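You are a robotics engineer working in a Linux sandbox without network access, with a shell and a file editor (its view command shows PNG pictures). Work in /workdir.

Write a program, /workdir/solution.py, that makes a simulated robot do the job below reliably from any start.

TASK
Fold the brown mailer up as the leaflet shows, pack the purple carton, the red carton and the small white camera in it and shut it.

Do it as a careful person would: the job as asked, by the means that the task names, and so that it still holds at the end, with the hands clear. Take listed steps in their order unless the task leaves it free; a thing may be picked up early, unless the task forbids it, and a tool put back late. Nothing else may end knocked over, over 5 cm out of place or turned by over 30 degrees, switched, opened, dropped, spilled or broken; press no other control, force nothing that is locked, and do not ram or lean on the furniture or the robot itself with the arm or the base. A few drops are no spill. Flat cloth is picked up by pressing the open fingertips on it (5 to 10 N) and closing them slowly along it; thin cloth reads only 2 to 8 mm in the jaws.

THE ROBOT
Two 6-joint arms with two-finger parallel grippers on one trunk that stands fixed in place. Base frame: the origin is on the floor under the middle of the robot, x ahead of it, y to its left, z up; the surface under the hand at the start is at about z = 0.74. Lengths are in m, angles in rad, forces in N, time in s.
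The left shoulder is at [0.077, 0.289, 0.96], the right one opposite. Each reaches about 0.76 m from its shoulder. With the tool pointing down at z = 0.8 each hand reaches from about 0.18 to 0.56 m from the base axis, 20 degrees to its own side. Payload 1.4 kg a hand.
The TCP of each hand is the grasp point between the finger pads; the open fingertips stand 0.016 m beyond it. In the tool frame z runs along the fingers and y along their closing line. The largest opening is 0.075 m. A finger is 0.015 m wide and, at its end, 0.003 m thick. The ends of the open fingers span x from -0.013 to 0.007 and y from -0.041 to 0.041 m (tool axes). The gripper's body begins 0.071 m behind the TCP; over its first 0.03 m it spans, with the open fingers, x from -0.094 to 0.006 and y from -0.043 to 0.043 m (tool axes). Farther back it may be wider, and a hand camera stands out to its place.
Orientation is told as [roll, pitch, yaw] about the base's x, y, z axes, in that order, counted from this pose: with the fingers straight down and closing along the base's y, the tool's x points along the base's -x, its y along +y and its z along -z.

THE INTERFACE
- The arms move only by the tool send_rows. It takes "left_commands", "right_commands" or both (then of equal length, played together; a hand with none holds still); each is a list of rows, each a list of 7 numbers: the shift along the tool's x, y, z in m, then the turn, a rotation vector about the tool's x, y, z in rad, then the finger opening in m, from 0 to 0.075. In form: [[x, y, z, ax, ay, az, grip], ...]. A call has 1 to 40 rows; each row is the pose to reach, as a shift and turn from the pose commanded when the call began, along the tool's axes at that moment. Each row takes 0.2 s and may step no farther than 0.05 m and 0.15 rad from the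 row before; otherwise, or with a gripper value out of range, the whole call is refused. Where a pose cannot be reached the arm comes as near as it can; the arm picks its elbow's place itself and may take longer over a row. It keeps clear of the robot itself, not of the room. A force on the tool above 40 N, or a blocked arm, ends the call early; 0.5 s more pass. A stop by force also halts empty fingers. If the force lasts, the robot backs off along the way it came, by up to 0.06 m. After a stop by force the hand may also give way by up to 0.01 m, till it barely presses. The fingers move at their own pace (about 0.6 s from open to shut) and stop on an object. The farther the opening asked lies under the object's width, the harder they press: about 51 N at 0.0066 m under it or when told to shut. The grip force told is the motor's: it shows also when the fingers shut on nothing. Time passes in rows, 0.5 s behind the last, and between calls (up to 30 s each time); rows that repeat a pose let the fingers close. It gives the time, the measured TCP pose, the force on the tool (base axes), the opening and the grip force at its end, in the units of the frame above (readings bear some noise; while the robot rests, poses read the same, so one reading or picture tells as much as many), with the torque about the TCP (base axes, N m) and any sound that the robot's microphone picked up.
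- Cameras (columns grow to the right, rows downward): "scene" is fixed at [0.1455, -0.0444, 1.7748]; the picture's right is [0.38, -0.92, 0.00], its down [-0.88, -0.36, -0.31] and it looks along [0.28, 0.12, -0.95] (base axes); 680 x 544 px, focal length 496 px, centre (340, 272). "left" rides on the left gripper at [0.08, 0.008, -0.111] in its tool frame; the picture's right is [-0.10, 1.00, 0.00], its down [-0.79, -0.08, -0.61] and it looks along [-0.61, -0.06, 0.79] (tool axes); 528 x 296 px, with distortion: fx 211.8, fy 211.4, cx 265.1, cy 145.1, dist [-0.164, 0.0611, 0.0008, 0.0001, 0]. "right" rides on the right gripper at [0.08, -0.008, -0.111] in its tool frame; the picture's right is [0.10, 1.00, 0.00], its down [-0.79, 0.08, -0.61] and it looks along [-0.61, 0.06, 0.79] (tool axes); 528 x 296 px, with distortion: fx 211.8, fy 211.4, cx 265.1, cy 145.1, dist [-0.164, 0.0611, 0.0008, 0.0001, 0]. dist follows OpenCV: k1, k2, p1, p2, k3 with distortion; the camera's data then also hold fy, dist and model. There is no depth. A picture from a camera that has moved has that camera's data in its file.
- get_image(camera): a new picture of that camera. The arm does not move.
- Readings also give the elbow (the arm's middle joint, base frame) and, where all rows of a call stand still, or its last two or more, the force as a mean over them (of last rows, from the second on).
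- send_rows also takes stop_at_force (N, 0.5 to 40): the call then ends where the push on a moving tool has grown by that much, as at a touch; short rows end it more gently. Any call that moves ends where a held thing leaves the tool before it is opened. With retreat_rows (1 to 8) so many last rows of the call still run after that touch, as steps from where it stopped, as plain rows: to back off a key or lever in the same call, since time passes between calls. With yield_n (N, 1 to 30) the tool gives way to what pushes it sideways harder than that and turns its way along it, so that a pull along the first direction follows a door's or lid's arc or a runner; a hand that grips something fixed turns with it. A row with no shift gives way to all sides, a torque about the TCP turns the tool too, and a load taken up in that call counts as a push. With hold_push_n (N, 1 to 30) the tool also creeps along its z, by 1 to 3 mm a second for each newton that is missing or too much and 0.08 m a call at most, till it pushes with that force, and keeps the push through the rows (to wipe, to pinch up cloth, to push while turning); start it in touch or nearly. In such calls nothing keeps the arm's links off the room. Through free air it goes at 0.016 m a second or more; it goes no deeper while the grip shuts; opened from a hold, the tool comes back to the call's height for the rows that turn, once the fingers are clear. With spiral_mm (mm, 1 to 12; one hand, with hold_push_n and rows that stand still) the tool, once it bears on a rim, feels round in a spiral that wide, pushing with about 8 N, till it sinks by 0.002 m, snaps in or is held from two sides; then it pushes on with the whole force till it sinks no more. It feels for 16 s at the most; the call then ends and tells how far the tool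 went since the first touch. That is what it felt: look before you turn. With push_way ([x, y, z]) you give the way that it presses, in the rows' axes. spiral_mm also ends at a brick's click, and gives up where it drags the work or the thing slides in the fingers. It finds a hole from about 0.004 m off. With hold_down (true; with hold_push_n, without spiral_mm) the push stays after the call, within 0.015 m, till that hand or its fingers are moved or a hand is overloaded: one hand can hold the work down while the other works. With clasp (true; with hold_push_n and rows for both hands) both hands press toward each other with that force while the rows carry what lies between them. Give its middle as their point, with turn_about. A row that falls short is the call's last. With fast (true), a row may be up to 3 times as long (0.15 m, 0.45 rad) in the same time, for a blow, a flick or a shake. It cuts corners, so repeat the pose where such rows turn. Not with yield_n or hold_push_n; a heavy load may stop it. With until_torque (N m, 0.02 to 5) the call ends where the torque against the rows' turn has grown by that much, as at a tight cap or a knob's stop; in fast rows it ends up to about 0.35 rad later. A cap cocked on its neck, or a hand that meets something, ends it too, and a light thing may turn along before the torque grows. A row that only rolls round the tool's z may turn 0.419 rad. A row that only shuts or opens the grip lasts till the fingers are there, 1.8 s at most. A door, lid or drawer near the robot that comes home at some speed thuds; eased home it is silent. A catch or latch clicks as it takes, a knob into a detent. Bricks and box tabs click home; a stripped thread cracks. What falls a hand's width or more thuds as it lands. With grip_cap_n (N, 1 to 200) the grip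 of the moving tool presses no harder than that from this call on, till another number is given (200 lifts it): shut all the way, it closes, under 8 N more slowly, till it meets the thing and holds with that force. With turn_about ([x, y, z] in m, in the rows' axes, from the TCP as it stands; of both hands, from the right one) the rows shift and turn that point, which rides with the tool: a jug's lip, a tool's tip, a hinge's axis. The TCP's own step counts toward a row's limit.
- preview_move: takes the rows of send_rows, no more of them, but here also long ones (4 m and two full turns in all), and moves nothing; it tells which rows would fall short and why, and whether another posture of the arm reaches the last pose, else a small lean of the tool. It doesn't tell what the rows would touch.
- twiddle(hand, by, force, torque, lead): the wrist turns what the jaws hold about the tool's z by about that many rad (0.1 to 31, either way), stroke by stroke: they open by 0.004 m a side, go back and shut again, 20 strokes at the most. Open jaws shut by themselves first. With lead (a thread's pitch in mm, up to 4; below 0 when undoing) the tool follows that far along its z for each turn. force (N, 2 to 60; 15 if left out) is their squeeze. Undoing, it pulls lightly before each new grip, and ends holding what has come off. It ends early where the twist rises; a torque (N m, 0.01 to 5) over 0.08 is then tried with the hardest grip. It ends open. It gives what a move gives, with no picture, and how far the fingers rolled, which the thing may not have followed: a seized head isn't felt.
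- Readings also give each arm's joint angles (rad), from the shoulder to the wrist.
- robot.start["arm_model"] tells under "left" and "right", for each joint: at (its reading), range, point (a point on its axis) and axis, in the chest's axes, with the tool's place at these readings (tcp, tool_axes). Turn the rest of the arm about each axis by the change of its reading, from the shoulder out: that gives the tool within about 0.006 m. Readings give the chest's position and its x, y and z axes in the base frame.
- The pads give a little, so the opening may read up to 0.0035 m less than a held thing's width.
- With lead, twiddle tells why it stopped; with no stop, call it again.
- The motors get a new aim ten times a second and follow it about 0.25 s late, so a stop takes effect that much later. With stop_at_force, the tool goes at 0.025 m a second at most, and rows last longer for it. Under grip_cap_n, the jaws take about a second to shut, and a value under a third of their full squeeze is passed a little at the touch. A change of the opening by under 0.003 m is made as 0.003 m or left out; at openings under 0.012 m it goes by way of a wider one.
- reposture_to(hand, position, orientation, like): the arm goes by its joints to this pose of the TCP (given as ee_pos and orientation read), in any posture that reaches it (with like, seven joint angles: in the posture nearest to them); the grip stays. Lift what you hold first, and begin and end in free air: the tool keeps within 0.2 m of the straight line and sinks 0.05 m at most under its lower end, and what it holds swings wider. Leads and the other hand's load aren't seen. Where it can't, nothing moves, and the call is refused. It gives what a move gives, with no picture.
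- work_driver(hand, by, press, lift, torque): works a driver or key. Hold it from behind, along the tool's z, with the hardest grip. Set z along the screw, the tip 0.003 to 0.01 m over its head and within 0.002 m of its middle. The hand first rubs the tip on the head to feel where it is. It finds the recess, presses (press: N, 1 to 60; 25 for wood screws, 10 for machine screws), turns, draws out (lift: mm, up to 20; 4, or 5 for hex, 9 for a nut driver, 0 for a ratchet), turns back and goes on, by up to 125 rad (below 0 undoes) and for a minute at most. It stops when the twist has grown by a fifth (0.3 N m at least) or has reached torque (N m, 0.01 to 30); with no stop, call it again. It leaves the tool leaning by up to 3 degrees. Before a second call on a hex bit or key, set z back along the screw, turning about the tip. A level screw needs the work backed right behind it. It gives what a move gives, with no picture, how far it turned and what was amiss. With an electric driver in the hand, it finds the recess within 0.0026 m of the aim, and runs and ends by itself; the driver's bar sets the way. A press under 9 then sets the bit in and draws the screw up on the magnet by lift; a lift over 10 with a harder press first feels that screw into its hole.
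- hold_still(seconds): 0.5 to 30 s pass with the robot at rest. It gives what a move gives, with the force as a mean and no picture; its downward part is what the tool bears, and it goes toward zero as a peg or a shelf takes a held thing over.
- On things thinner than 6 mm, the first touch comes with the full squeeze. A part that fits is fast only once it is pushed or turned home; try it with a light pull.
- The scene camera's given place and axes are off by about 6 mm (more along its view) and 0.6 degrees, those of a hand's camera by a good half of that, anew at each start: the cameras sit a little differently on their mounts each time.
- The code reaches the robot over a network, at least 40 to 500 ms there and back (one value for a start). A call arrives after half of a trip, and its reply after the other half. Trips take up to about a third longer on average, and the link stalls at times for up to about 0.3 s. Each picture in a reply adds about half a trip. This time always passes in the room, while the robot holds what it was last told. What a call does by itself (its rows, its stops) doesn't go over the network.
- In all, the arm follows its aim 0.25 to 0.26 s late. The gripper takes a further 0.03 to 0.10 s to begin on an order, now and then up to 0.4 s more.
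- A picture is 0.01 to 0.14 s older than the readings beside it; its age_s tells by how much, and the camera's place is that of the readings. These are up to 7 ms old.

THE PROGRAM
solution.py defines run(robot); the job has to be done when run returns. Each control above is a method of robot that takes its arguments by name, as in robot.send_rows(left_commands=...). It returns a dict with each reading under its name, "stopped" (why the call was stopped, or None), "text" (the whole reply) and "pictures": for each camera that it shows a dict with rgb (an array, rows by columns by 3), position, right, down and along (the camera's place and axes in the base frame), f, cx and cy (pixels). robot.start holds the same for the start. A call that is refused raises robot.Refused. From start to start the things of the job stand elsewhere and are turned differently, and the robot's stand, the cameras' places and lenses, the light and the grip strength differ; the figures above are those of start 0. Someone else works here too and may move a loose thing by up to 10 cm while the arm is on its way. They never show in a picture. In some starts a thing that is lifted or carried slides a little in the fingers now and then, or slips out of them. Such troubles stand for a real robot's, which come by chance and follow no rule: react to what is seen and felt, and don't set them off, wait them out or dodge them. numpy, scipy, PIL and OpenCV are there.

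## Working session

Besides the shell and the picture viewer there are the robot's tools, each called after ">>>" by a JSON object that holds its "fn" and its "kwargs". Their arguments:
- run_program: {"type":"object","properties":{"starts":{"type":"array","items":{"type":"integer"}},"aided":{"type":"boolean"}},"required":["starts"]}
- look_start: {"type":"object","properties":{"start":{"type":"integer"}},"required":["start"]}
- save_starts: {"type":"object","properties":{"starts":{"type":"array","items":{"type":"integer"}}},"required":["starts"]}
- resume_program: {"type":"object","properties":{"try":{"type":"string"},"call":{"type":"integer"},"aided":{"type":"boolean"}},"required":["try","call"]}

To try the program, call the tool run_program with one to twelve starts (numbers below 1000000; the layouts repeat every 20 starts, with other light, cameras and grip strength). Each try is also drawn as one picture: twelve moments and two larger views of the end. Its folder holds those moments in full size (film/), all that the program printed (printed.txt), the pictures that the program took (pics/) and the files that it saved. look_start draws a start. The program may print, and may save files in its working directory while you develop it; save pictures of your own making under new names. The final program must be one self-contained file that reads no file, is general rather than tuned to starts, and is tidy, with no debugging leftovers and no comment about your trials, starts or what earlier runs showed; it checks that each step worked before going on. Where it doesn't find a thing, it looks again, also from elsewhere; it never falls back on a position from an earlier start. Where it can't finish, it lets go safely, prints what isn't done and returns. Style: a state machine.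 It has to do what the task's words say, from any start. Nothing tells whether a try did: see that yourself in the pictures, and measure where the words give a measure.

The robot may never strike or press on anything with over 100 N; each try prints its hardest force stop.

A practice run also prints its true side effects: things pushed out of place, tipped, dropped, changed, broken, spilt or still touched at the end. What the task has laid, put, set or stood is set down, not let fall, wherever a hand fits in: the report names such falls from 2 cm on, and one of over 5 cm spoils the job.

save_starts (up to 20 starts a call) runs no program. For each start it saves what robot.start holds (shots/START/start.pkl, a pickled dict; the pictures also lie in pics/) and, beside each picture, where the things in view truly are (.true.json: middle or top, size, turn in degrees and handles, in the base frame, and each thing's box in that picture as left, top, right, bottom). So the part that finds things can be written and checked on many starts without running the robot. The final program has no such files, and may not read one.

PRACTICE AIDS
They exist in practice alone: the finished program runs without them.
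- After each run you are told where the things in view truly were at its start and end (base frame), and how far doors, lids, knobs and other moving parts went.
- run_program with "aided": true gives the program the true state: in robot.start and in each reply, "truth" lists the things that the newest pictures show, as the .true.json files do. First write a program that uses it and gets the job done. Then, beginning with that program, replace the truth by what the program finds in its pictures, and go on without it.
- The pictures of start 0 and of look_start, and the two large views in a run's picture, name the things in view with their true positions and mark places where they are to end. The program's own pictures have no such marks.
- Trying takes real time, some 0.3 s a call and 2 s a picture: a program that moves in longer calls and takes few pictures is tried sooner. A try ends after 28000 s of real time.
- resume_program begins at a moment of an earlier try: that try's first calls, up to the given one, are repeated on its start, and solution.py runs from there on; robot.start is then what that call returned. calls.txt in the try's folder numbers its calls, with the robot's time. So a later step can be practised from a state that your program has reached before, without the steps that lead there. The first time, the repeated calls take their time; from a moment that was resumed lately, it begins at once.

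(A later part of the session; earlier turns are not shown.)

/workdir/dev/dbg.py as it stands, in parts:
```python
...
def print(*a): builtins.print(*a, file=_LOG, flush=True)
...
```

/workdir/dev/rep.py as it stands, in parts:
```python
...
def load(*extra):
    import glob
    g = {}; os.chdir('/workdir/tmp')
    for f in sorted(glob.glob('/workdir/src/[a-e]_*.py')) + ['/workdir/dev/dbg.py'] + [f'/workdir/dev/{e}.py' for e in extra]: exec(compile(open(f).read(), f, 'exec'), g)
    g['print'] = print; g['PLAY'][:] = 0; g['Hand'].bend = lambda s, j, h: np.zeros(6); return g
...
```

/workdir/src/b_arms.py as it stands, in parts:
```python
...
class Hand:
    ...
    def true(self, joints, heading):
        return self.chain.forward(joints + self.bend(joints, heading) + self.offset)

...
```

```bash
cd /workdir && cat src/d_calib.py src/e_cell.py dev/dbg.py dev/mk.sh
```

```text
# ---------------------------------------------------------------- pictures

class View:
    """A picture with the place of its camera."""

    def __init__(self, picture, hand=None):
        self.rgb, self.hand = picture["rgb"], hand
        self.focal = np.array([picture["f"], picture.get("fy", picture["f"])])
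        self.centre = np.array([picture["cx"], picture["cy"]])
        self.dist = np.array(picture.get("dist", np.zeros(5)))
        u, _, v = np.linalg.svd(np.array([picture["right"], picture["down"], picture["along"]]).T)
        self.given = pose(picture["position"], u @ v)
        if hand:
            self.joints, self.width = hand.joints + hand.bend(hand.joints, hand.heading), hand.width
            self.seat = inverse(hand.chain.forward(hand.joints)) @ self.given
        self.place = self.expected()
        logs = np.log(cv2.GaussianBlur(self.rgb.astype(np.float32), (0, 0), 0.8) + 4)
        self.light = logs.mean(axis=2)
        self.warmth = logs @ np.float32([1, -1.5, 0.5])     # higher on card than on the table, in light and shade
        self.free = ~self.own_gripper()

    def expected(self):
        if not self.hand:
            return self.given
        return self.hand.chain.forward(self.joints + self.hand.offset) @ self.seat @ nudge(self.hand.mount)

    def project(self, points, place=None):
        local = carry(inverse(self.place if place is None else place), points)
        depth = np.maximum(local[..., 2], 1e-3)
        x, y = local[..., 0] / depth, local[..., 1] / depth
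        k1, k2, p1, p2, _ = self.dist
        r2 = np.minimum(x * x + y * y, 9.0)
        scale = 1 + k1 * r2 + k2 * r2 * r2
        flat = np.stack([x * scale + 2 * p1 * x * y + p2 * (r2 + 2 * x * x),
                         y * scale + p1 * (r2 + 2 * y * y) + 2 * p2 * x * y], axis=-1)
        return np.clip(flat * self.focal + self.centre, -5000, 5000)

    def shows(self, pixels):
        """Which of these pixels are in the picture and not on the camera's own gripper."""
        seen = np.all((pixels > 6) & (pixels < np.array(self.free.shape[::-1]) - 6), axis=-1)
        seen[seen] = self.free[pixels[seen, 1].astype(int), pixels[seen, 0].astype(int)]
        return seen

    def own_gripper(self):
        """Mask of the pixels that the camera's own gripper covers."""
        mask = np.zeros(self.rgb.shape[:2], np.uint8)
        if self.hand:
            for sign in (1, -1):
                finger = np.array([(7, 0, 16), (7, 3, 16), (-8, 0, 16), (7, 0, -70), (7, 27, -60), (-94, 0, -60),
                                   (-94, 25, -60), (7, 27, -75)]) * MM
                pixels = self.project((finger + [0, self.width / 2, 0]) * [1, sign, 1], self.seat @ nudge(self.hand.mount))
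                cv2.fillConvexPoly(mask, cv2.convexHull(pixels.astype(np.int32)), 1)
            mask[222:, 130:400] = 1
            mask = cv2.dilate(mask, np.ones((17, 17), np.uint8))
        return mask > 0


def blank_rim():
    """Points along the rim of the flat blank, and their outward directions."""
    outlines = [(outline / MM).astype(np.float32) for *_, outline in PANELS.values()]
    points, normals = [], []
    for outline in outlines:
        for a, b in zip(outline, np.roll(outline, -1, axis=0)):
            count = max(1, int(np.linalg.norm(b - a) / 4))
            normal = unit([b[1] - a[1], a[0] - b[0]])
            for point in a + (b - a) * ((np.arange(count) + 0.5) / count)[:, None]:
                if all(cv2.pointPolygonTest(other, tuple(point + normal * out), False) < 0
                       for other in outlines for out in (2, 5, 8)):
                    points.append([*point, CARD])
                    normals.append([*normal, 0])
    return np.array(points) * MM, np.array(normals)


RIM, RIM_OUT = blank_rim()
STEP_KERNEL = np.r_[np.linspace(0.4, 1, 8), 0, -np.linspace(1, 0.4, 8)] / 5.6


def find_steps(image, pixels, normals, radius, highest):
    """Offset along each normal, and height, of the best downward step in an image."""
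    along = np.arange(-radius - 4, radius + 4.01, 0.5)
    tangents = normals[:, ::-1] * [-1, 1]
    profile = 0
    for aside in (-2, 0, 2):
        line = (pixels + aside * tangents)[:, None] + normals[:, None] * along[:, None]
        profile = profile + map_coordinates(image, [line[..., 1], line[..., 0]], order=1, mode="nearest") / 3
    steps = np.lib.stride_tricks.sliding_window_view(profile, len(STEP_KERNEL), axis=1) @ STEP_KERNEL
    steps[steps > highest] = 0
    along = along[8:-8]
    best = (steps * np.exp(-(along / radius) ** 2 / 2)).argmax(axis=1)
    height = steps[np.arange(len(best)), best]
    weight = np.maximum(steps - 0.7 * height[:, None], 0) * (np.abs(along - along[best][:, None]) < 2.1)
    return (weight * along).sum(axis=1) / (weight.sum(axis=1) + 1e-9), height


def search_blank(view):
    """Rough pose of the flat blank as this picture has it, and the share of its rim that shows there."""
    cell, reach = 0.004, 4
    xs, ys = np.arange(-0.1, 0.95, cell), np.arange(-0.6, 0.7, cell)
    ground = np.stack([*np.meshgrid(xs, ys, indexing="ij"), np.full((len(xs), len(ys)), TABLE)], axis=-1)
    pixels = view.project(ground).astype(np.float32)
    warmth = cv2.GaussianBlur(cv2.remap(view.warmth, pixels[..., 0], pixels[..., 1], cv2.INTER_LINEAR), (0, 0), 1)
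    seen = view.shows(pixels)
    steps = []
    for angle in np.arange(16) * np.pi / 8:
        shift = np.round(np.array([np.cos(angle), np.sin(angle)]) * reach).astype(int)
        step = np.roll(warmth, shift, (0, 1)) - np.roll(warmth, -shift, (0, 1))
        valid = np.roll(seen, shift, (0, 1)) & np.roll(seen, -shift, (0, 1))
        steps.append(np.where(valid, np.where(step < 0.17, np.clip(step / 0.06, -0.5, 1), 0) - 0.2, 0).astype(np.float32))
    rows, columns = slice(65, 175), slice(90, 230)      # where the mailer's middle may lie
    best = (-1, None)
    for yaw in np.radians(np.arange(-45, 46, 3)):
        cells = np.round(RIM[::2] @ rot_z(yaw).T / cell).astype(int)
        ways = np.round((np.arctan2(RIM_OUT[::2, 1], RIM_OUT[::2, 0]) + yaw) * 8 / np.pi).astype(int) % 16
        score = sum(steps[way][rows.start + i:rows.stop + i, columns.start + j:columns.stop + j]
                    for (i, j, _), way in zip(cells, ways)) / len(cells)
        i, j = np.unravel_index(score.argmax(), score.shape)
        if score[i, j] > best[0]:
            best = (score[i, j], on_table(xs[rows][i], ys[columns][j], yaw))
    return best[::-1]


def fit_to_blank(view, blank):
    """The camera's place in the frame of the flat blank, how sure that is, and the number of rim points that agree."""
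    start = inverse(blank) @ view.place
    change = np.zeros(6)
    for radius in (14, 14, 10, 7, 5, 4, 3, 3):
        place = start @ nudge(change)
        pixels = view.project(RIM, place)
        tangents = view.project(RIM + np.cross(RIM_OUT, [0, 0, MM]), place) - pixels
        normals = tangents[:, ::-1] * [1, -1] / (np.linalg.norm(tangents, axis=1)[:, None] + 1e-9)
        normals *= np.sign(((view.project(RIM + RIM_OUT * MM, place) - pixels) * normals).sum(axis=1))[:, None]
        seen = view.shows(pixels)
        offsets, heights = find_steps(view.warmth, pixels, normals, radius, 0.16)
        seen &= heights > 0.03
        slopes = np.stack([((view.project(RIM, start @ nudge(change + d * 1e-4)) - pixels) * normals).sum(axis=1) / 1e-4
                           for d in np.eye(6)], axis=1)
        prior = np.diag(1 / np.repeat([0.01, 0.05], 3) ** 2) * radius ** 2 / 4
        weights = seen * 1.0
        for _ in range(6):
            knowledge = slopes.T @ (weights[:, None] * slopes)
            step = np.linalg.solve(knowledge + prior, slopes.T @ (weights * offsets) - prior @ change)
            misses = offsets - slopes @ step
            weights = seen / (1 + (4 * misses / radius) ** 2)
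        change += step
    spread = np.linalg.inv(knowledge / 9 + prior * 0.01)
    return start @ nudge(change), spread, int((seen & (np.abs(misses) < 1)).sum())


FINGERTIP = np.array([6, 0.7, 16]) * MM       # the corner that stands highest in the hand's picture


def find_fingertips(views):
    """Pixels of the two fingertips, which stay dark in all of a hand's pictures."""
    view = views[0]
    bright = np.max([cv2.GaussianBlur(v.rgb[..., 0].astype(np.float32), (0, 0), 0.6) for v in views], axis=0)
    found = []
    for sign in (1, -1):
        point = (FINGERTIP + [0, view.width / 2, 0]) * [1, sign, 1]
        left, top = np.round(view.project(point, view.seat)).astype(int) - 20
        patch = cv2.resize(bright[top:top + 52, left:left + 40], None, fx=4, fy=4, interpolation=cv2.INTER_CUBIC)
        dark = np.percentile(patch[-40:], 15)
        rows = np.percentile(patch[:80], 30)
        _, labels = cv2.connectedComponents((patch < 0.55 * dark + 0.45 * rows).astype(np.uint8))
        counts = np.bincount(labels[-8:].ravel(), minlength=2)
        ys, xs = np.nonzero(labels == 1 + counts[1:].argmax())
        if len(ys) > 500 and ys.min() > 4:
            apex = np.array([xs[ys < ys.min() + 6].mean(), ys.min()])
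            found.append((point, (apex + 0.5) / 4 - 0.5 + [left, top]))
    return found


def calibrate(hands, sightings, blank):
    """Fit joint offsets, camera mounts and the blank's pose to the sightings of the blank. Returns that pose."""
    tips = {hand: find_fingertips([view for view, *_ in sightings if view.hand is hand]) for hand in hands}
    seats = {view.hand: view for view, *_ in sightings}
    weights = [np.linalg.inv(np.linalg.cholesky(spread + np.diag(np.repeat([0.001, 0.002], 3) ** 2)))
               for _, _, spread in sightings]
    usual = np.r_[[0.1, 0.1, 0.3], np.tile(np.repeat([0.03, 0.03, 0.003, 0.006], 3), len(hands))]

    def apply(values):
        for hand, part in zip(hands, values[3:].reshape(-1, 12)):
            hand.offset, hand.mount = part[:6], part[6:]
        return blank @ nudge([values[0], values[1], 0, 0, 0, values[2]])

    def misses(scaled):
        base = apply(scaled * usual)
        result = [scaled]
        result += [weight @ gap(view.expected(), base @ place) for (view, place, _), weight in zip(sightings, weights)]
        result += [(pixel - seats[hand].project(point, seats[hand].seat @ nudge(hand.mount))) / 0.7
                   for hand in hands for point, pixel in tips[hand]]
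        return np.concatenate(result)

    return apply(least_squares(misses, np.zeros(len(usual)), loss="soft_l1", f_scale=2, ftol=1e-4).x * usual)


# ---------------------------------------------------------------- the work place

def tool_axes(sign, towards, tilt, yaw):
    """Fingers turned by yaw about the vertical, then tilted to point towards an azimuth; mirrored if sign is -1."""
    towards, yaw = sign * towards * DEG, sign * yaw * DEG
    return rot(np.array([np.sin(towards), -np.cos(towards), 0]) * tilt * DEG) @ rot_z(yaw) @ DOWN


def stance(frame, sign, tip, angles, opening=0.0, finger=0, push=(0, 0, 0)):
    """A way point in a frame, told for the left side in mm and degrees.

    tip is the middle between the fingertips, or with finger = 1 or -1 the end of that finger's pad.
    """
    axes = tool_axes(sign, *angles)
    point = np.array([tip[0], sign * tip[1], tip[2]]) - axes @ [0, sign * finger * opening / 2, 16]
    return frame @ pose(point * MM, axes), opening * MM, frame[:3, :3] @ (np.array(push, float) * [1, sign, 1])


ROOM = on_table(0, 0, 0)
SURVEY = [((20, 130, 150), (0, 0, 0)), ((100, 140, 50), (-90, 20, -70)), ((100, 140, 50), (-90, 42, -70)),
          ((40, 120, 70), (-20, 12, 45)), ((-10, 110, 90), (-50, 20, -20))]


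class Cell:
    """The robot, the mailer and what is known of them."""

    def __init__(self, robot):
        self.arms = Arms(robot)
        self.left, self.right = self.arms.hands["left"], self.arms.hands["right"]
        self.both = (self.left, self.right)
        self.box = None
        self.angles = {}

    def survey(self):
        """Find the flat blank and calibrate the hands on it."""
        for hand in self.both:
            self.arms.anchor(hand)
        self.arms.move({hand: [stance(ROOM, hand.sign, (330, 130, 200), (0, 0, 0), 75)] for hand in self.both})
        sightings, frame = [], None
        for tip, angles in [(None, None)] + SURVEY:
            if tip:
                self.arms.move({hand: [stance(frame, hand.sign, tip, angles, 75)] for hand in self.both})
            views = [self.arms.look(hand.side) for hand in self.both]
            for view in views:
                guess = self.box if self.box is not None else search_blank(view)[0]
                place, spread, count = fit_to_blank(view, guess)
                if count > 90:
                    sightings.append((view, place, spread))
            if self.box is None:
                self.box = search_blank(views[0])[0]
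            self.box = calibrate(self.both, sightings, self.box)
            if frame is None:
                frame = on_table(0.33, np.clip(self.box[1, 3], -0.03, 0.08), 0)
        self.sightings = sightings


# ---------------------------------------------------------------- development only
import builtins, pickle, time
np.set_printoptions(precision=4, suppress=True, linewidth=200)
_LOG = open('out.txt', 'w')
def print(*a): builtins.print(*a, file=_LOG, flush=True)
def tool(az, tilt, yaw):
    return rot(np.array([np.sin(az * DEG), -np.cos(az * DEG), 0]) * tilt * DEG) @ rot_z(yaw * DEG) @ DOWN
class Dev(Cell):
    def __init__(s, robot):
        super().__init__(robot); s.robot = robot; s.tr = {}; s.rep = hasattr(robot, 'report'); s.tbox = None
    def begin(s):
        if s.rep: s.box = s.robot.base()
        else:
            s.survey(); s.truth('left', 'right'); s.tbox = s.truebox(); s.box0 = s.box
    def truebox(s):
        m = s.tr['brown mailer']; yaw = (m['yaw'] + 90) * DEG
        return on_table(*m['centre'][:2], yaw)
    def refresh(s):
        if s.rep: B = s.robot.base(); s.box = on_table(B[0, 3], B[1, 3], rotvec(B[:3, :3])[2])
        else: s.box = s.box0 @ inverse(s.tbox) @ s.truebox()
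    def truth(s, *cams, tag='', views=()):
        if s.rep:
            print(tag, s.robot.report())
            if views: s.robot.snap(*views, tag=tag)
            return {k: dict(now=v) for k, v in s.robot.angles().items()}
        seen = {}
        for c in cams or ('scene', 'left', 'right'):
            r = s.robot.get_image(camera=c)
            for t in r.get('truth') or []: seen[t['name'].replace('brown mailer ', '')] = t
        sh = lambda n: n.replace('left ', 'l').replace('right ', 'r').replace('front ear', 'FE').replace('back ear', 'BE')
        m = seen.get('brown mailer', {})
        print(tag, '   box', m.get('centre'), m.get('yaw'), m.get('tilt'), ' '.join('%s=%.0f' % (sh(k), t['now']) for k, t in seen.items() if abs(t.get('now', 0) - s.tr.get(k, {}).get('now', 0)) >= 1))
        s.tr.update(seen); return s.tr
    def go(s, speed=0.2, rest=0, frame=None, say=False, sign=None, opts={}, **ways):
        """ways: side -> list of (tip, angles, opening, finger, push)"""
        f = s.box if frame is None else frame; ways = {k: v if isinstance(v, list) else [v] for k, v in ways.items()}
        st = s.arms.move({s.arms.hands[k]: [stance(f, sign or SIDES[k], *w) for w in v] for k, v in ways.items()}, speed, rest, **opts); r = s.arms.reply
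        extra = {k: v for k, v in r.items() if not (k.startswith(('left_', 'right_', 'chest', 'left joints', 'right joints')) or k in ('text', 't', 'truth', 'pictures', 'stopped'))}
        if st or extra: print('   **', st, extra)
        for k, v in ways.items():
            w = (*v[-1], 0, 0); h = s.arms.hands[k]; sg = sign or h.sign
            p = carry(inverse(f) @ h.pose, np.array([0, sg * w[3] * h.width / 2, .016])) * 1000 * [1, sg, 1]
            if say or np.linalg.norm(p - w[0]) > 12: print('  %.0f' % r['t'], k[0], 'cmd', np.round(w[0]), 'err', np.round(p - w[0], 1), 'F', np.round(f[:3, :3].T @ h.force * [1, sg, 1], 1), 'w %.1f' % (h.width * 1000))
        return st
#!/bin/bash
cd /workdir; cat src/[a-e]_*.py dev/dbg.py dev/$1.py > solution.py; python3 -m py_compile solution.py
```

```bash
cd /workdir && cat dev/rep.py dev/r2.py dev/e6.py dev/mont.py
```

```text
"""Own physics replica with a mock of the robot's interface (no pictures)."""
import sys, os, pickle, mujoco, numpy as np, cv2
from scipy.spatial import ConvexHull
G = {}
for f in ('a_base', 'c_model'): exec(open(f'/workdir/src/{f}.py').read(), G)
globals().update({k: v for k, v in G.items() if not k.startswith('__')})
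ST = pickle.load(open('/workdir/shots/0/start.pkl', 'rb'))
KP = np.array([80, 80, 80, 10, 10, 10.]); FR = np.array([0.005, 0.014, 0.010, 0.008, 0.008, 0.009])
def S(a): return ' '.join('%.5f' % x for x in np.ravel(a))
def quat(R): return Rotation.from_matrix(R).as_quat()[[3, 0, 1, 2]]
def boxpts(x, y, z): return np.array([[a, b, c] for a in x for b in y for c in z], float)
def cyl(c, ax, r, h):
    ax = unit(ax); a = unit(np.cross(ax, [.3, .5, .8])); b = np.cross(ax, a)
    return np.array([np.array(c) + s * h * ax + r * (np.cos(t) * a + np.sin(t) * b) for s in (1, -1) for t in np.arange(10) * np.pi / 5])
def fsec(z, x0): t = 3 + (16 - z) * 22 / 84; return [(6.5 if z < 10 else 5.5, 0, z), (6.5 if z < 10 else 5.5, t, z), (x0, 0, z), (x0, min(t, 3 + (16 - z) * .12), z)]
FING = [np.array(fsec(16, -5) + fsec(0, -12)), np.array(fsec(0, -12) + fsec(-8, -27) + fsec(-38, -55) + fsec(-58, -94) + fsec(-68, -94))]
BODY = {'rail': boxpts((-94, 6), (-43, 43), (-85, -70)), 'cyl': cyl((-44, 0, -141), (0, 0, 1), 31, 56), 'cam': boxpts((72, 102), (-20, 20), (-136, -106)), 'brk': boxpts((-14, 80), (-12, 12), (-140, -125))}
class Refused(Exception): pass
class Rep:
    Refused = Refused
    def __init__(s, box=(.35, .03, 0), angles={}, k=1.3, mu=.45, muc=.4, items=None, yt=-.358, xt=.353):
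        s.meshes = {}; s.col = {}; s.ch = {h: Chain(ST['arm_model'][h], np.array([0, 0, .96])) for h in SIDES}
        def geom(name, pts, col, extra=''):
            s.meshes[name] = np.array(pts); s.col[name] = col; return f'<geom name="{name}" type="mesh" mesh="{name}" {extra}/>'
        def panel(n):
            par, pt, ax, o = PANELS[n]; o = o.copy(); c = o.mean(0)
            if n == 'front': o = o[[0, 1, 2, -1]]
            if par: o[:2] += np.cross(ax, [0, 0, 1])[:2] * -.0004
            L = np.linalg.norm(o[1] - o[0]); kk = k * L
            j = '<freejoint name="box"/>' if not par else f'<joint name="{n}" pos="{S(pt)}" axis="{S(ax)}" stiffness="{kk}" frictionloss="{kk * 10 * DEG}" damping="{kk * .02}" armature="1e-4" range="-2.0 3.1" solreffriction=".004 1" solimpfriction=".999 .9999 .001"/>'
            g = geom(n, [[*p, z] for p in o for z in (0, CARD * MM)], (110, 160, 205), f'density="190" friction="{muc}" contype="2" conaffinity="7"')
            return f'<body name="{n}">{j}{g}' + ''.join(panel(m) for m in PANELS if PANELS[m][0] == n) + '</body>'
        def arm(h):
            ch = s.ch[h]; x = ''; T = ch.tool; P = ch.points; A = ch.axes; rob = 'contype="4" conaffinity="7" mass="0" friction="1" priority="2"'; c = h[0].upper()
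            for i, m in enumerate((.5, 1.2, 1., .45, .4, .7)):
                com = (P[i] + P[i + 1]) / 2 if i < 5 else carry(T, [-.03, 0, -.1])
                x += f'<body name="{h}{i}" gravcomp="1"><inertial pos="{S(com)}" mass="{m}" diaginertia="{S([m * .002] * 3)}"/><joint name="{h}{i}" pos="{S(P[i])}" axis="{S(A[i])}" armature="{.03 if i < 3 else .004}" frictionloss="{KP[i] * FR[i]}" solreffriction=".004 1" solimpfriction=".999 .9999 .001"/>'
                if i == 2: x += geom(c + 'fore', cyl((P[2] + P[3]) / 2 + [0, 0, .03], P[3] - P[2], .035, .13), (230, 230, 230), rob)
                if i == 3: x += geom(c + 'j4', cyl(P[3], A[3], .032, .035), (90, 90, 90), rob) + geom(c + 'j5', cyl(P[4] + unit(P[4] - P[5]) * [1, 1, 0] * .03, A[4], .03, .03), (90, 90, 90), rob)
            for n, p in BODY.items(): x += geom(c + n, carry(T, p * MM), (70, 70, 70), rob)
            for sg in (1, -1):
                x += f'<body name="{h}f{sg}" gravcomp="1"><inertial pos="{S(T[:3, 3])}" mass=".05" diaginertia="1e-5 1e-5 1e-5"/><joint name="{h}f{sg}" type="slide" axis="{S(T[:3, 1] * sg)}" range="0 .0375" armature=".3" damping="60"/>'
                x += ''.join(geom(f'{c}{"tip" if i == 0 else "fin"}{"+" if sg * SIDES[h] > 0 else "-"}', carry(T, p * [1, sg, 1] * MM), (60, 60, 60) if i else (40, 40, 120), rob) for i, p in enumerate(FING)) + '</body>'
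            return x + '</body>' * 6
        st = 'contype="1" conaffinity="6"'
        w = f'<geom name="table" type="plane" size="2 2 .1" pos="0 0 .74" friction="{mu}" priority="1" {st}/>' + geom('shelf', boxpts((-.075, .17), (-.44, .44), (.8, .855)), (120, 120, 120), st)
        w += geom('shirts', boxpts((xt - .115, xt + .115), (yt - .095, yt + .095), (.74, .782)), (60, 60, 200), st) + geom('bottles', boxpts((xt + .127, xt + .215), (yt - .043, yt + .103), (.74, .824)), (90, 160, 90), st)
        w += geom('tray', boxpts((xt - .123, xt + .123), (yt + .677, yt + .94), (.74, .775)), (40, 80, 120), st) + geom('teal', boxpts((xt - .06, xt + .08), (yt + .72, yt + .9), (.74, .84)), (130, 130, 20), st)
        w += geom('leaflet', np.array([[xt + a, yt + b, c] for a, c in ((.28, .74), (.43, .995), (.43, .74)) for b in (.51, .94)]), (220, 220, 220), st)
        for n, (p, sz) in (items or {}).items():
            w += f'<body name="{n}" pos="{S([p[0], p[1], TABLE + sz[2] / 2])}" euler="0 0 {p[2]}"><freejoint/>' + geom(n, boxpts(*[(-a / 2, a / 2) for a in sz]), (160, 60, 160), 'contype="2" conaffinity="7" mass=".04" friction=".5"') + '</body>'
        w += panel('base') + arm('left') + arm('right')
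        act = ''.join(f'<position joint="{h}{i}" kp="{KP[i]}" kv="{KP[i] * .07}"/>' for h in SIDES for i in range(6)) + ''.join(f'<position joint="{h}f1" kp="15000" forcerange="-100 100"/>' for h in SIDES)
        eq = ''.join(f'<joint joint1="{h}f1" joint2="{h}f-1" solref=".004 1" solimp=".99 .999 .001"/>' for h in SIDES)
        ex = ''.join(f'<exclude body1="{h}{a}" body2="{h}{b}"/>' for h in SIDES for a, b in [(2, 5), (3, 5), ('f1', 'f-1'), (3, 'f1'), (3, 'f-1')])
        ex += ''.join(f'<exclude body1="{h} outer" body2="{h} inner"/>' for h in SIDES)
        ms = ''.join(f'<mesh name="{n}" vertex="{S(p)}"/>' for n, p in s.meshes.items())
        s.m = m = mujoco.MjModel.from_xml_string(f'<mujoco><compiler angle="radian"/><option timestep=".002" integrator="implicitfast" cone="elliptic" impratio="10"/><default><geom solref=".005 1" solimp=".98 .995 .0005"/></default><asset>{ms}</asset><worldbody>{w}</worldbody><actuator>{act}</actuator><equality>{eq}</equality><contact>{ex}</contact></mujoco>')
        s.d = d = mujoco.MjData(m); s.names = [n for n in PANELS if n != 'base']; s.qa = np.array([m.joint(n).qposadr[0] for n in s.names])
        s.ja = {h: np.array([m.joint(f'{h}{i}').qposadr[0] for i in range(6)]) for h in SIDES}
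        d.joint('box').qpos = [box[0], box[1], TABLE, *quat(rot_z(box[2] * DEG))]
        a = np.array([angles.get(n, angles.get(n.split(' ', 1)[-1], 0)) for n in s.names]) * DEG; d.qpos[s.qa] = a; m.qpos_spring[s.qa] = a - np.clip(a, -9 * DEG, 9 * DEG)
        s.q = {h: s.ch[h].at.copy() for h in SIDES}; s.cmd = {h: s.ch[h].tool.copy() for h in SIDES}; s.g = {h: .075 for h in SIDES}; s.gn = dict(s.g); s.err = {h: np.eye(4) for h in SIDES}
        for h in SIDES:
            for sg in (1, -1): d.joint(f'{h}f{sg}').qpos = .0375
        s.u = np.zeros(12); s.cons = {}; s.gaps = {}; s.peak = np.zeros((2, len(s.names))); s.latched = set(); s.frames = []; s.hull = {n: ConvexHull(p) for n, p in s.meshes.items()}
        for h in SIDES:
            s.cmd[h] = pose([.27, SIDES[h] * .26, 1.0], DOWN); s.q[h] = s.ch[h].solve(s.cmd[h], s.ch[h].at); d.qpos[s.ja[h]] = s.q[h] - s.ch[h].at
        s.u = np.r_[[d.qpos[s.ja[h]] for h in SIDES]].ravel(); s.run(.1); s.start = dict(s.reply(), arm_model=ST['arm_model']); s.clear()
    def near(s):
        m, d = s.m, s.d
        if not hasattr(s, 'pairs'):
            ids = lambda f: [m.geom(n).id for n in s.meshes if f(n)]
            L, R, T = ids(lambda n: n[0] == 'L'), ids(lambda n: n[0] == 'R'), ids(lambda n: n in ('shelf', 'shirts', 'bottles', 'tray', 'teal', 'leaflet'))
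            s.pairs = np.array([(a, b) for a in L for b in R + T] + [(a, b) for a in R for b in T] + [(a, 0) for a in ids(lambda n: n[0] in 'LR' and n[1:4] != 'tip')])
        a, b = s.pairs.T; ok = (np.linalg.norm(d.geom_xpos[a] - d.geom_xpos[b], axis=1) < m.geom_rbound[a] + m.geom_rbound[b] + .015) | (b == 0)
        for a, b in s.pairs[ok]:
            x = mujoco.mj_geomDistance(m, d, a, b, .015, None) * 1000; key = m.geom(a).name + '~' + m.geom(b).name
            if x < 14.9 and not (b == 0 and 'fin' in key and x > 4): s.gaps[key] = min(s.gaps.get(key, 99), x)
    def clear(s): s.cons = {}; s.gaps = {}; s.peak[:] = s.d.qpos[s.qa]
    def run(s, dur, q0=None):
        m, d = s.m, s.d; n = int(round(dur / .02)); q1 = np.r_[[s.q[h] - s.ch[h].at for h in SIDES]].ravel(); f = np.zeros(6)
        for i in range(n):
            s.u += .13 * ((q1 if q0 is None else q0 + (q1 - q0) * (i + 1) / n) - s.u); d.ctrl[:12] = s.u
            for j, h in enumerate(SIDES): s.gn[h] += np.clip(s.g[h] - s.gn[h], -.0025, .0025); d.ctrl[12 + j] = s.gn[h] / 2
            mujoco.mj_step(m, d, 10); a = d.qpos[s.qa]; p = m.qpos_spring[s.qa]
            p = np.clip(p, np.where(a > 25 * DEG, np.maximum(.565 * (a - 25 * DEG), 0), a - 41 * DEG), a + 41 * DEG)
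            for h in SIDES:
                ix = [s.names.index(f'{h} {x}') for x in ('outer', 'top', 'inner')]
                if abs(a[ix[0]] / DEG - 90) < 8 and abs(a[ix].sum() / DEG - 270) < 6: s.latched.add(h)
                if h in s.latched: p[ix] = np.pi / 2; m.jnt_stiffness[[m.joint(s.names[k]).id for k in ix]] = 1.5
            m.qpos_spring[s.qa] = p; s.peak = np.array([np.minimum(s.peak[0], a), np.maximum(s.peak[1], a)])
            if i % 5 == 0: s.near()
            if i % 2 == 0:
                for k in range(d.ncon):
                    g1, g2 = d.contact.geom[k]
                    if g1 == 0 and m.geom_contype[g2] == 2: continue
                    mujoco.mj_contactForce(m, d, k, f)
                    if f[0] > .15: key = '/'.join(sorted((m.geom(g1).name, m.geom(g2).name))); s.cons[key] = max(s.cons.get(key, 0), f[0])
    def reply(s):
        r = dict(stopped=None, t=s.d.time, text='')
        for h in SIDES:
            ch = s.ch[h]; q = s.d.qpos[s.ja[h]] + ch.at; T, J = ch.jacobian(q); F = -np.linalg.solve(J.T, KP * (s.q[h] - q))
            r.update({h + '_ee_pos': T[:3, 3], h + '_orientation': Rotation.from_matrix(T[:3, :3] @ DOWN).as_euler('xyz'), h + '_joint angles': np.insert(q, 2, 0), h + '_ft_force': F[:3], h + '_grip_width': 2 * s.d.joint(h + 'f1').qpos[0]})
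        return r
    def send_rows(s, left_commands=None, right_commands=None, **kw):
        rows = {h: r for h, r in (('left', left_commands), ('right', right_commands)) if r}; c0 = dict(s.cmd)
        for i in range(len(next(iter(rows.values())))):
            q0 = np.r_[[s.q[h] - s.ch[h].at for h in SIDES]].ravel()
            for h, r in rows.items(): s.cmd[h] = c0[h] @ nudge(np.array(r[i][:6])); s.q[h] = s.ch[h].solve(s.cmd[h], s.q[h]); s.g[h] = r[i][6]
            s.run(.2, q0)
        s.run(.6); return s.reply()
    def reposture_to(s, hand, position, orientation):
        s.cmd[hand] = pose(position, Rotation.from_euler('xyz', orientation).as_matrix() @ DOWN); s.q[hand] = s.ch[hand].solve(s.cmd[hand], s.q[hand]); s.run(.4); return s.reply()
    def hold_still(s, seconds): s.run(seconds); return s.reply()
    def base(s): b = s.d.body('base'); return pose(b.xpos, b.xmat.reshape(3, 3))
    def angles(s): return dict(zip(s.names, s.d.qpos[s.qa] / DEG))
    def report(s):
        sh = lambda n: n.replace('left ', 'l').replace('right ', 'r').replace('front ear', 'FE').replace('back ear', 'BE')
        B = s.base(); rv = rotvec(B[:3, :3]) / DEG; a = s.d.qpos[s.qa] / DEG; lo, hi = s.peak / DEG
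        t = ' '.join(f'{sh(n)}={x:.0f}' + (f'[{l:.0f}..{u:.0f}]' if max(u - x, x - l) > 4 and (u - x > 4 and x - l > 4 or True) else '') for n, x, l, u in zip(s.names, a, lo, hi) if u - l > 2)
        t = f'    box {B[0, 3] * 1000:.0f} {B[1, 3] * 1000:.0f} z{(B[2, 3] - TABLE) * 1000:.0f} yaw {rv[2]:.0f} | {t} | ' + ' '.join(f'{sh(k)}:{v:.0f}' for k, v in s.cons.items()) + ''.join(f' !{k}={v:.0f}' for k, v in s.gaps.items()) + (f' LATCHED {s.latched}' if s.latched else '')
        s.clear(); return t
    def draw(s, az, el, size=330, span=.42, at=(0, 0, .08)):
        az, el = az * DEG, el * DEG; f = -np.array([np.cos(el) * np.cos(az), np.cos(el) * np.sin(az), np.sin(el)]); r = unit(np.cross(f, [0, 0, 1.])); dn = np.cross(f, r)
        c = s.base()[:3, 3] * [1, 1, 0] + [0, 0, TABLE] + at; im = np.full((size, size, 3), 245, np.uint8); zb = np.full((size, size), 1e9); X, Y = np.meshgrid(np.arange(size), np.arange(size))
        for n, p in s.meshes.items():
            if n in ('shelf', 'leaflet', 'teal') and el < 60 * DEG: continue
            b = s.d.body(s.m.geom(n).bodyid[0]); R = b.xmat.reshape(3, 3); V = (p @ R.T + b.xpos - c) @ np.array([r, dn, f]).T * size / span + [size / 2, size / 2, 0]
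            for tri, eq in zip(s.hull[n].simplices, s.hull[n].equations):
                N = np.array([r, dn, f]) @ R @ eq[:3]
                if N[2] > -1e-3: continue
                mk = np.zeros((size, size), np.uint8); cv2.fillConvexPoly(mk, np.round(V[tri, :2]).astype(np.int32), 1); ys, xs = np.nonzero(mk)
                z = np.clip(V[tri[0], 2] - (N[0] * (xs - V[tri[0], 0]) + N[1] * (ys - V[tri[0], 1])) / N[2], V[tri, 2].min(), V[tri, 2].max()); ok = z < zb[ys, xs]
                zb[ys[ok], xs[ok]] = z[ok]; im[ys[ok], xs[ok]] = np.clip(np.array(s.col[n]) * (.8 + .45 * N @ [-.45, -.6, -.5]) + 15, 0, 255)
        e = cv2.Laplacian(np.minimum(zb, 600).astype(np.float32), cv2.CV_32F); im[e > 2.5] = 0
        return im
    def snap(s, *views, tag='', **kw):
        for v in views or ((200, 35),): im = s.draw(*v, **kw); cv2.putText(im, tag, (3, 12), 0, .45, (200, 0, 0)); s.frames.append(im)
    def save(s, cols=4):
        if s.frames:
            fr = s.frames + [s.frames[0] * 0] * (-len(s.frames) % cols); cv2.imwrite('/workdir/tmp/a.png', np.vstack([np.hstack(fr[i:i + cols]) for i in range(0, len(fr), cols)]))
def load(*extra):
    import glob
    g = {}; os.chdir('/workdir/tmp')
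    for f in sorted(glob.glob('/workdir/src/[a-e]_*.py')) + ['/workdir/dev/dbg.py'] + [f'/workdir/dev/{e}.py' for e in extra]: exec(compile(open(f).read(), f, 'exec'), g)
    g['print'] = print; g['PLAY'][:] = 0; g['Hand'].bend = lambda s, j, h: np.zeros(6); return g
if __name__ == '__main__':
    g = load(sys.argv[1]); r = Rep(**g.get('SETUP', {}))
    try: g['run'](r)
    finally: r.save(g.get('COLS', 4))
SETUP=dict(box=(.355,.03,0))
def front(c):
    H=(-80,38,-25); E=(0,5,-90); V=((170,25),(90,10)); v=25; g=40
    hold=lambda u,f=0,z=4:((u,-v+10,z),H,0,0,(0,0,-f))
    c.go(left=((-140,v,40),E,60,-1),right=hold(45,0,40))
    c.go(right=[hold(45),hold(45,12)],speed=.06)
    c.go(left=[((-139,v,12),E,60,-1),((-139,v,1),E,60,-1,(0,0,-2)),((-132,v,1),E,60,-1,(5,0,-2))],speed=.04)
    c.go(left=[((-131,v,12),E,60,-1,(5,0,0)),((-126,v,27),E,60,-1,(4,0,1))],speed=.12)
    c.truth(tag='lift')
    c.go(left=[((-140,v,30),E,60,-1),((-141,v,4),E,60,-1)],speed=.1)
    c.truth(tag='off')
    def arc(a,f,r=70.5):
        e=np.array([-np.cos(a*DEG),0,np.sin(a*DEG)]); n=np.array([np.sin(a*DEG),0,np.cos(a*DEG)])
        p=np.array([-61.5,v,1.3])+r*e-1.3*n-([0,0,10] if a<=90 else 10*e+2*n)
        push=(.26*(.44*a+24)*DEG/.065)*n-f*e
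        return (p,(0,5+10*min(1,a/90),-90),60-20*min(1,a/90),-1,push)
    c.go(left=[arc(a,3) for a in (12,25,40,55,70,85)],speed=.07); c.truth(tag='85',views=V)
    c.go(left=[arc(a,3) for a in (100,112,125)],speed=.07); c.truth(tag='125',views=V)
    c.go(right=[hold(45),hold(45,0,30),((60,120,90),H)]); c.truth(tag='free')
    c.go(left=[arc(a,f) for a,f in ((140,4),(155,3),(170,1))],speed=.07,say=True); c.truth(tag='170',views=V)
    c.go(left=[arc(a,0)[:4] for a in (150,130,110,90,75)]+[((-90,v,90),(0,10,-90),40,-1)],speed=.12); c.truth(tag='rest',views=V)
def run(robot):
    c=Dev(robot); c.begin(); front(c)
def run(robot):
    c=Dev(robot); c.survey()
    c.truth('left','right'); print('box',c.box[:3,3],rotvec(c.box[:3,:3])[2]/DEG)
    for h in c.both: print(h.offset/DEG,h.mount*1000)
    H=(-90,35,-90)
    c.go(left=((100,165,40),(-90,6,0),50,1),right=((0,10,40),H,0,0),say=False)
    c.go(right=((0,10,-14),H,0,0),speed=.06)
    E=(-90,6,0)
    for k in range(3):
        c.go(left=((100,164,12),E,50,1),speed=.1)
        c.go(left=((100,164,-4-2*k),E,50,1),speed=.04)
        c.go(left=((100,132,-4-2*k),E,50,1),speed=.03)
        c.go(left=[((100,130,12),E,50,1),((100,126,32),E,50,1)],speed=.12)
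        c.truth('left')
        c.go(left=[((100,150,45),E,50,1),((100,175,40),E,50,1)],say=False)
        a=c.truth('left').get('left back ear',{}).get('now',0)
        if a>4: break
    F=(-90,20,0)
    def arc(a,r=45): return ((100,100+r*np.cos(a*DEG)+3*np.sin(a*DEG),1.3+r*np.sin(a*DEG)-3*np.cos(a*DEG)),F,0,0)
    c.go(left=[((100,172,20),F,0,0),((100,168,-1),F,0,0)],speed=.08)
    c.go(left=[((100,148,0),F,0,0)]+[arc(a) for a in range(15,121,15)],speed=.05); c.truth('left')
    for a in(150,165,180):
        c.go(left=[arc(a-15),arc(a)],speed=.05); c.truth('left')
        c.go(left=[arc(130),arc(100),arc(70,50),arc(50,55)],speed=.08,say=False); c.truth('left',tag='rest')
        c.go(left=[arc(70),arc(100),arc(125)],speed=.08,say=False)
    c.go(left=[arc(100),arc(70,50),arc(60,80),arc(100,85),arc(125,55)],speed=.08,say=False)
    F=(0,0,0)
    def back(a): return ((100,100+45*np.cos(a*DEG)-5*np.sin(a*DEG),1.3+45*np.sin(a*DEG)+4*np.cos(a*DEG)),F,0,0)
    for a in(60,30,0):
        c.go(left=[back(x) for x in range(110,a-1,-10)],speed=.06); c.truth('left')
        c.go(left=[back(x) for x in range(a+10,121,20)],speed=.08,say=False); c.truth('left',tag='rest')
    robot.hold_still(seconds=20); c.truth('left',tag='later')
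import sys,cv2,glob,numpy as np,os
# usage: mont.py run scale cols [crop x0,y0,x1,y1 | -] names...
run=sys.argv[1]
d=sorted(glob.glob('/workdir/runs/*'))[-1] if run=='last' else glob.glob('/workdir/runs/%s*'%run)[0]
sc=float(sys.argv[2]); cols=int(sys.argv[3]); crop=None if sys.argv[4]=='-' else list(map(int,sys.argv[4].split(',')))
fs=[]
for n in sys.argv[5:]:
    if ':' in n:
        cam,sl=n.split(':',1); al=sorted(glob.glob(d+'/pics/*_%s.png'%cam)) if cam!='film' else sorted(glob.glob(d+'/film/*.png'))
        if ',' in sl or ':' not in sl: fs+=[al[int(i)] for i in sl.split(',') if i]
        else: fs+=al[slice(*[int(x) if x else None for x in sl.split(':')])]
    else: fs+=sorted(glob.glob(d+'/pics/%s*.png'%n))
ims=[]
for f in fs:
    im=cv2.imread(f)
    if crop and im.shape[0]>400: im=im[crop[1]:crop[3],crop[0]:crop[2]]
    im=(255*(im/255.)**0.8).astype(np.uint8)
    ims.append((f,im))
W=int(ims[0][1].shape[1]*sc); out=[]
for f,im in ims:
    im=cv2.resize(im,(W,int(im.shape[0]*W/im.shape[1])),interpolation=cv2.INTER_CUBIC if W>im.shape[1] else cv2.INTER_AREA)
    cv2.putText(im,os.path.basename(f)[:-4],(4,14),0,0.45,(0,255,255),1); out.append(im)
rows=[]
for i in range(0,len(out),cols):
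    r=out[i:i+cols]; H=max(x.shape[0] for x in r)
    r=[np.pad(x,((0,H-x.shape[0]),(0,0),(0,0))) for x in r]+[np.zeros((H,W,3),np.uint8)]*(cols-len(r))
    rows.append(np.hstack(r))
cv2.imwrite('/workdir/tmp/a.png',np.vstack(rows))
```

View /workdir/start0/pics/000_scene.png

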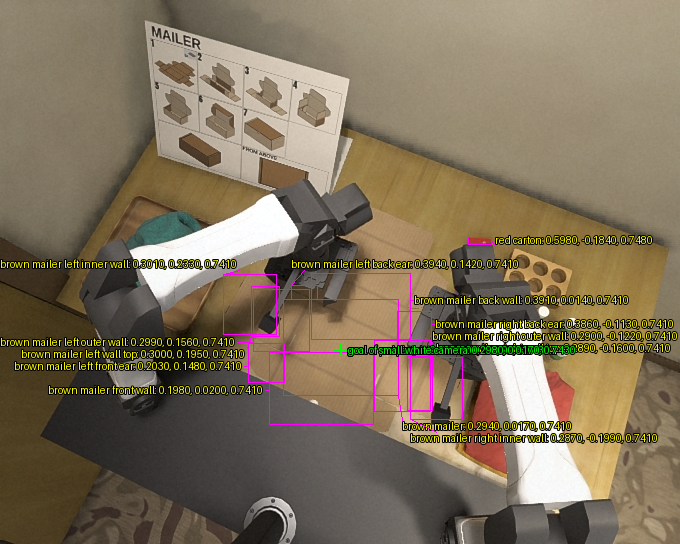

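View /workdir/tmp/a.png

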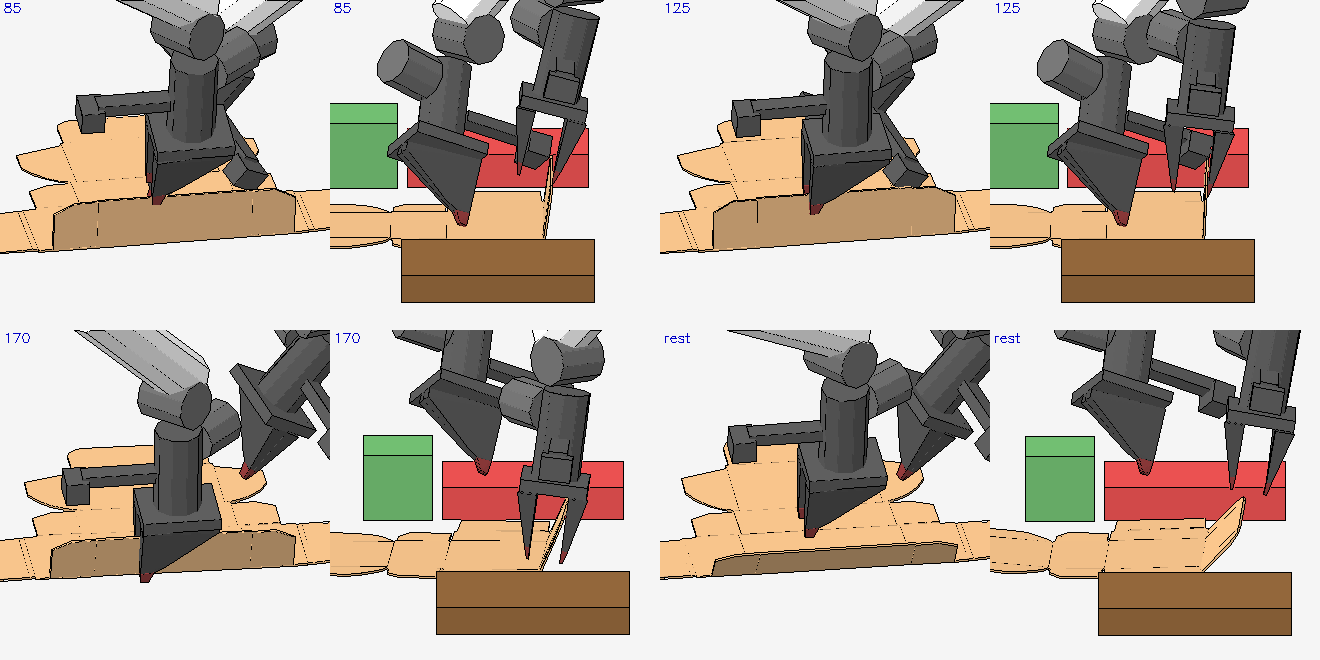

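```bash
cd /workdir && cat > dev/layouts.py <<'E'
import json,glob,numpy as np
L={}
for s in range(20):
    T={}
    for f in glob.glob(f'/workdir/shots/{s}/pics/*.true.json'):
        for t in json.load(open(f))['things']: T[t['name']]=t
    L[s]=T
if __name__=='__main__':
    print([ (k,v) for k,v in L[7].items() if 'mailer ' not in k or 'goal' in k][:8])
    for s,T in L.items():
        m=T['brown mailer']; c=np.array(m['centre'][:2]); y=(m['yaw']+90+180)%360-180; a=np.radians(y); R=np.array([[np.cos(a),np.sin(a)],[-np.sin(a),np.cos(a)]])
        o=f'{s:2d} box {c[0]*1000:4.0f} {c[1]*1000:4.0f} {y:4.0f} |'
        for n in ('purple carton','red carton','small white camera'):
            t=T.get(n)
            o+= ' %s (%3.0f %4.0f y%4.0f) uv(%3.0f %4.0f)'%(n[0],*np.array(t['centre'][:2])*1000,t['yaw'],*(R@(t['centre'][:2]-c)*1000)) if t else ' '*32
        print(o)
E
python3 dev/layouts.py; ls shots/0 shots/0/pics
```

```text
[('brown mailer', {'name': 'brown mailer', 'centre': [0.314, -0.009, 0.741], 'size': [0.206, 0.123, 0.003], 'yaw': -104.0, 'tilt': 0, 'foot_top_z': [0.74, 0.743], 'box': [112, 3, 263, 110]}), ('purple carton', {'name': 'purple carton', 'centre': [0.52, -0.245, 0.748], 'size': [0.048, 0.075, 0.016], 'yaw': -90.0, 'tilt': 0, 'foot_top_z': [0.74, 0.756], 'box': [100, 152, 136, 182]}), ('red carton', {'name': 'red carton', 'centre': [0.638, -0.212, 0.748], 'size': [0.048, 0.075, 0.016], 'yaw': -94.0, 'tilt': 0, 'foot_top_z': [0.74, 0.756]}), ('small white camera', {'name': 'small white camera', 'centre': [0.527, 0.215, 0.754], 'size': [0.052, 0.062, 0.028], 'yaw': -93.0, 'tilt': 0, 'foot_top_z': [0.74, 0.768], 'box': [313, 149, 324, 180]})]
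 0 box  294   17   -2 | p (467 -181 y-108) uv(180 -192) r (598 -184 y -71) uv(311 -190) s (474  261 y -71) uv(171  250)
 1 box  402  128    4 | p (520  -95 y -90) uv(102 -231) r (621  -86 y -74) uv(204 -229) s (539  371 y-100) uv(154  233)
 2 box  278   34   -6 | p (461 -183 y -97) uv(205 -197) r (568 -168 y-104) uv(310 -171) s (470  239 y -75) uv(170  224)
 3 box  386  123   -2 | p (508  -96 y -94) uv(130 -215) r (643  -93 y -97) uv(264 -207) s (534  343 y -89) uv(140  225)
 4 box  253   78   -4 | p (454 -128 y -73) uv(215 -191) r (616 -132 y -89) uv(377 -184) s (466  305 y -89) uv(197  241)
 5 box  325  -16    7 | p (483 -228 y-103) uv(131 -230) r (621 -241 y -83) uv(266 -259) s (533  232 y -87) uv(237  221)
 6 box  330  -51    2 | p (459 -269 y -81) uv(121 -222) r (619 -279 y -95) uv(281 -238) s (496  179 y -86) uv(174  224)
 7 box  314   -9  -14 | p (520 -245 y -90) uv(257 -179) r (638 -212 y -94) uv(363 -119) s (527  215 y -93) uv(152  269)
 8 box  334   50    0 | p (536 -157 y -86) uv(202 -207) r (661 -133 y-118) uv(327 -183) s (477  287 y -95) uv(143  237)
 9 box  437  -40    6 | p (578 -237 y -86) uv(120 -211) r (672 -231 y -88) uv(214 -215) s (602  203 y -58) uv(189  224)
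10 box  421   22   -1 | p (520 -195 y -90) uv(103 -215) r (671 -187 y -92) uv(254 -205) s (561  281 y -73) uv(135  261)
11 box  369    2   -2 | p (495 -225 y -86) uv(134 -222) r (634 -232 y-119) uv(273 -225) s (483  225 y -85) uv(106  227)
12 box  276   34  -11 | p (470 -195 y -90) uv(234 -188) r (577 -168 y-112) uv(334 -141) s (454  241 y -90) uv(135  237)
13 box  321    4   -3 | p (470 -195 y -90) uv(159 -191) r (610 -164 y -67) uv(297 -153) s (448  221 y -95) uv(115  223)
14 box  259   11    2 | p (479 -221 y-106) uv(212 -240) r (624 -238 y-109) uv(356 -262) s (429  212 y -75) uv(177  195)
15 box  322   50    7 | p (524 -128 y -77) uv(179 -201) r (654 -136 y -81) uv(307 -225) s (489  300 y -80) uv(196  228)
16 box  357   79   -1 | p (481 -140 y -76) uv(128 -217) r (599 -141 y -76) uv(246 -216) s (500  323 y -99) uv(139  246)
17 box  340   60   -9 | p (474 -170 y -87) uv(168 -206) r (587 -169 y -86) uv(280 -188) s (489  290 y-110) uv(111  250)
18 box  331   48  -13 | p (534 -193 y -85) uv(252 -189) r (655 -176 y -56) uv(366 -145) s (554  250 y-124) uv(172  247)
19 box  269   58   17 | p (475 -112 y -65) uv(147 -223) r (609 -111 y -96) uv(276 -261) s (472  323 y -99) uv(272  194)
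shots/0:
pics
start.pkl

shots/0/pics:
000_left.json
000_left.png
000_left.true.json
000_right.json
000_right.png
000_right.true.json
000_scene.json
000_scene.png
000_scene.true.json
```

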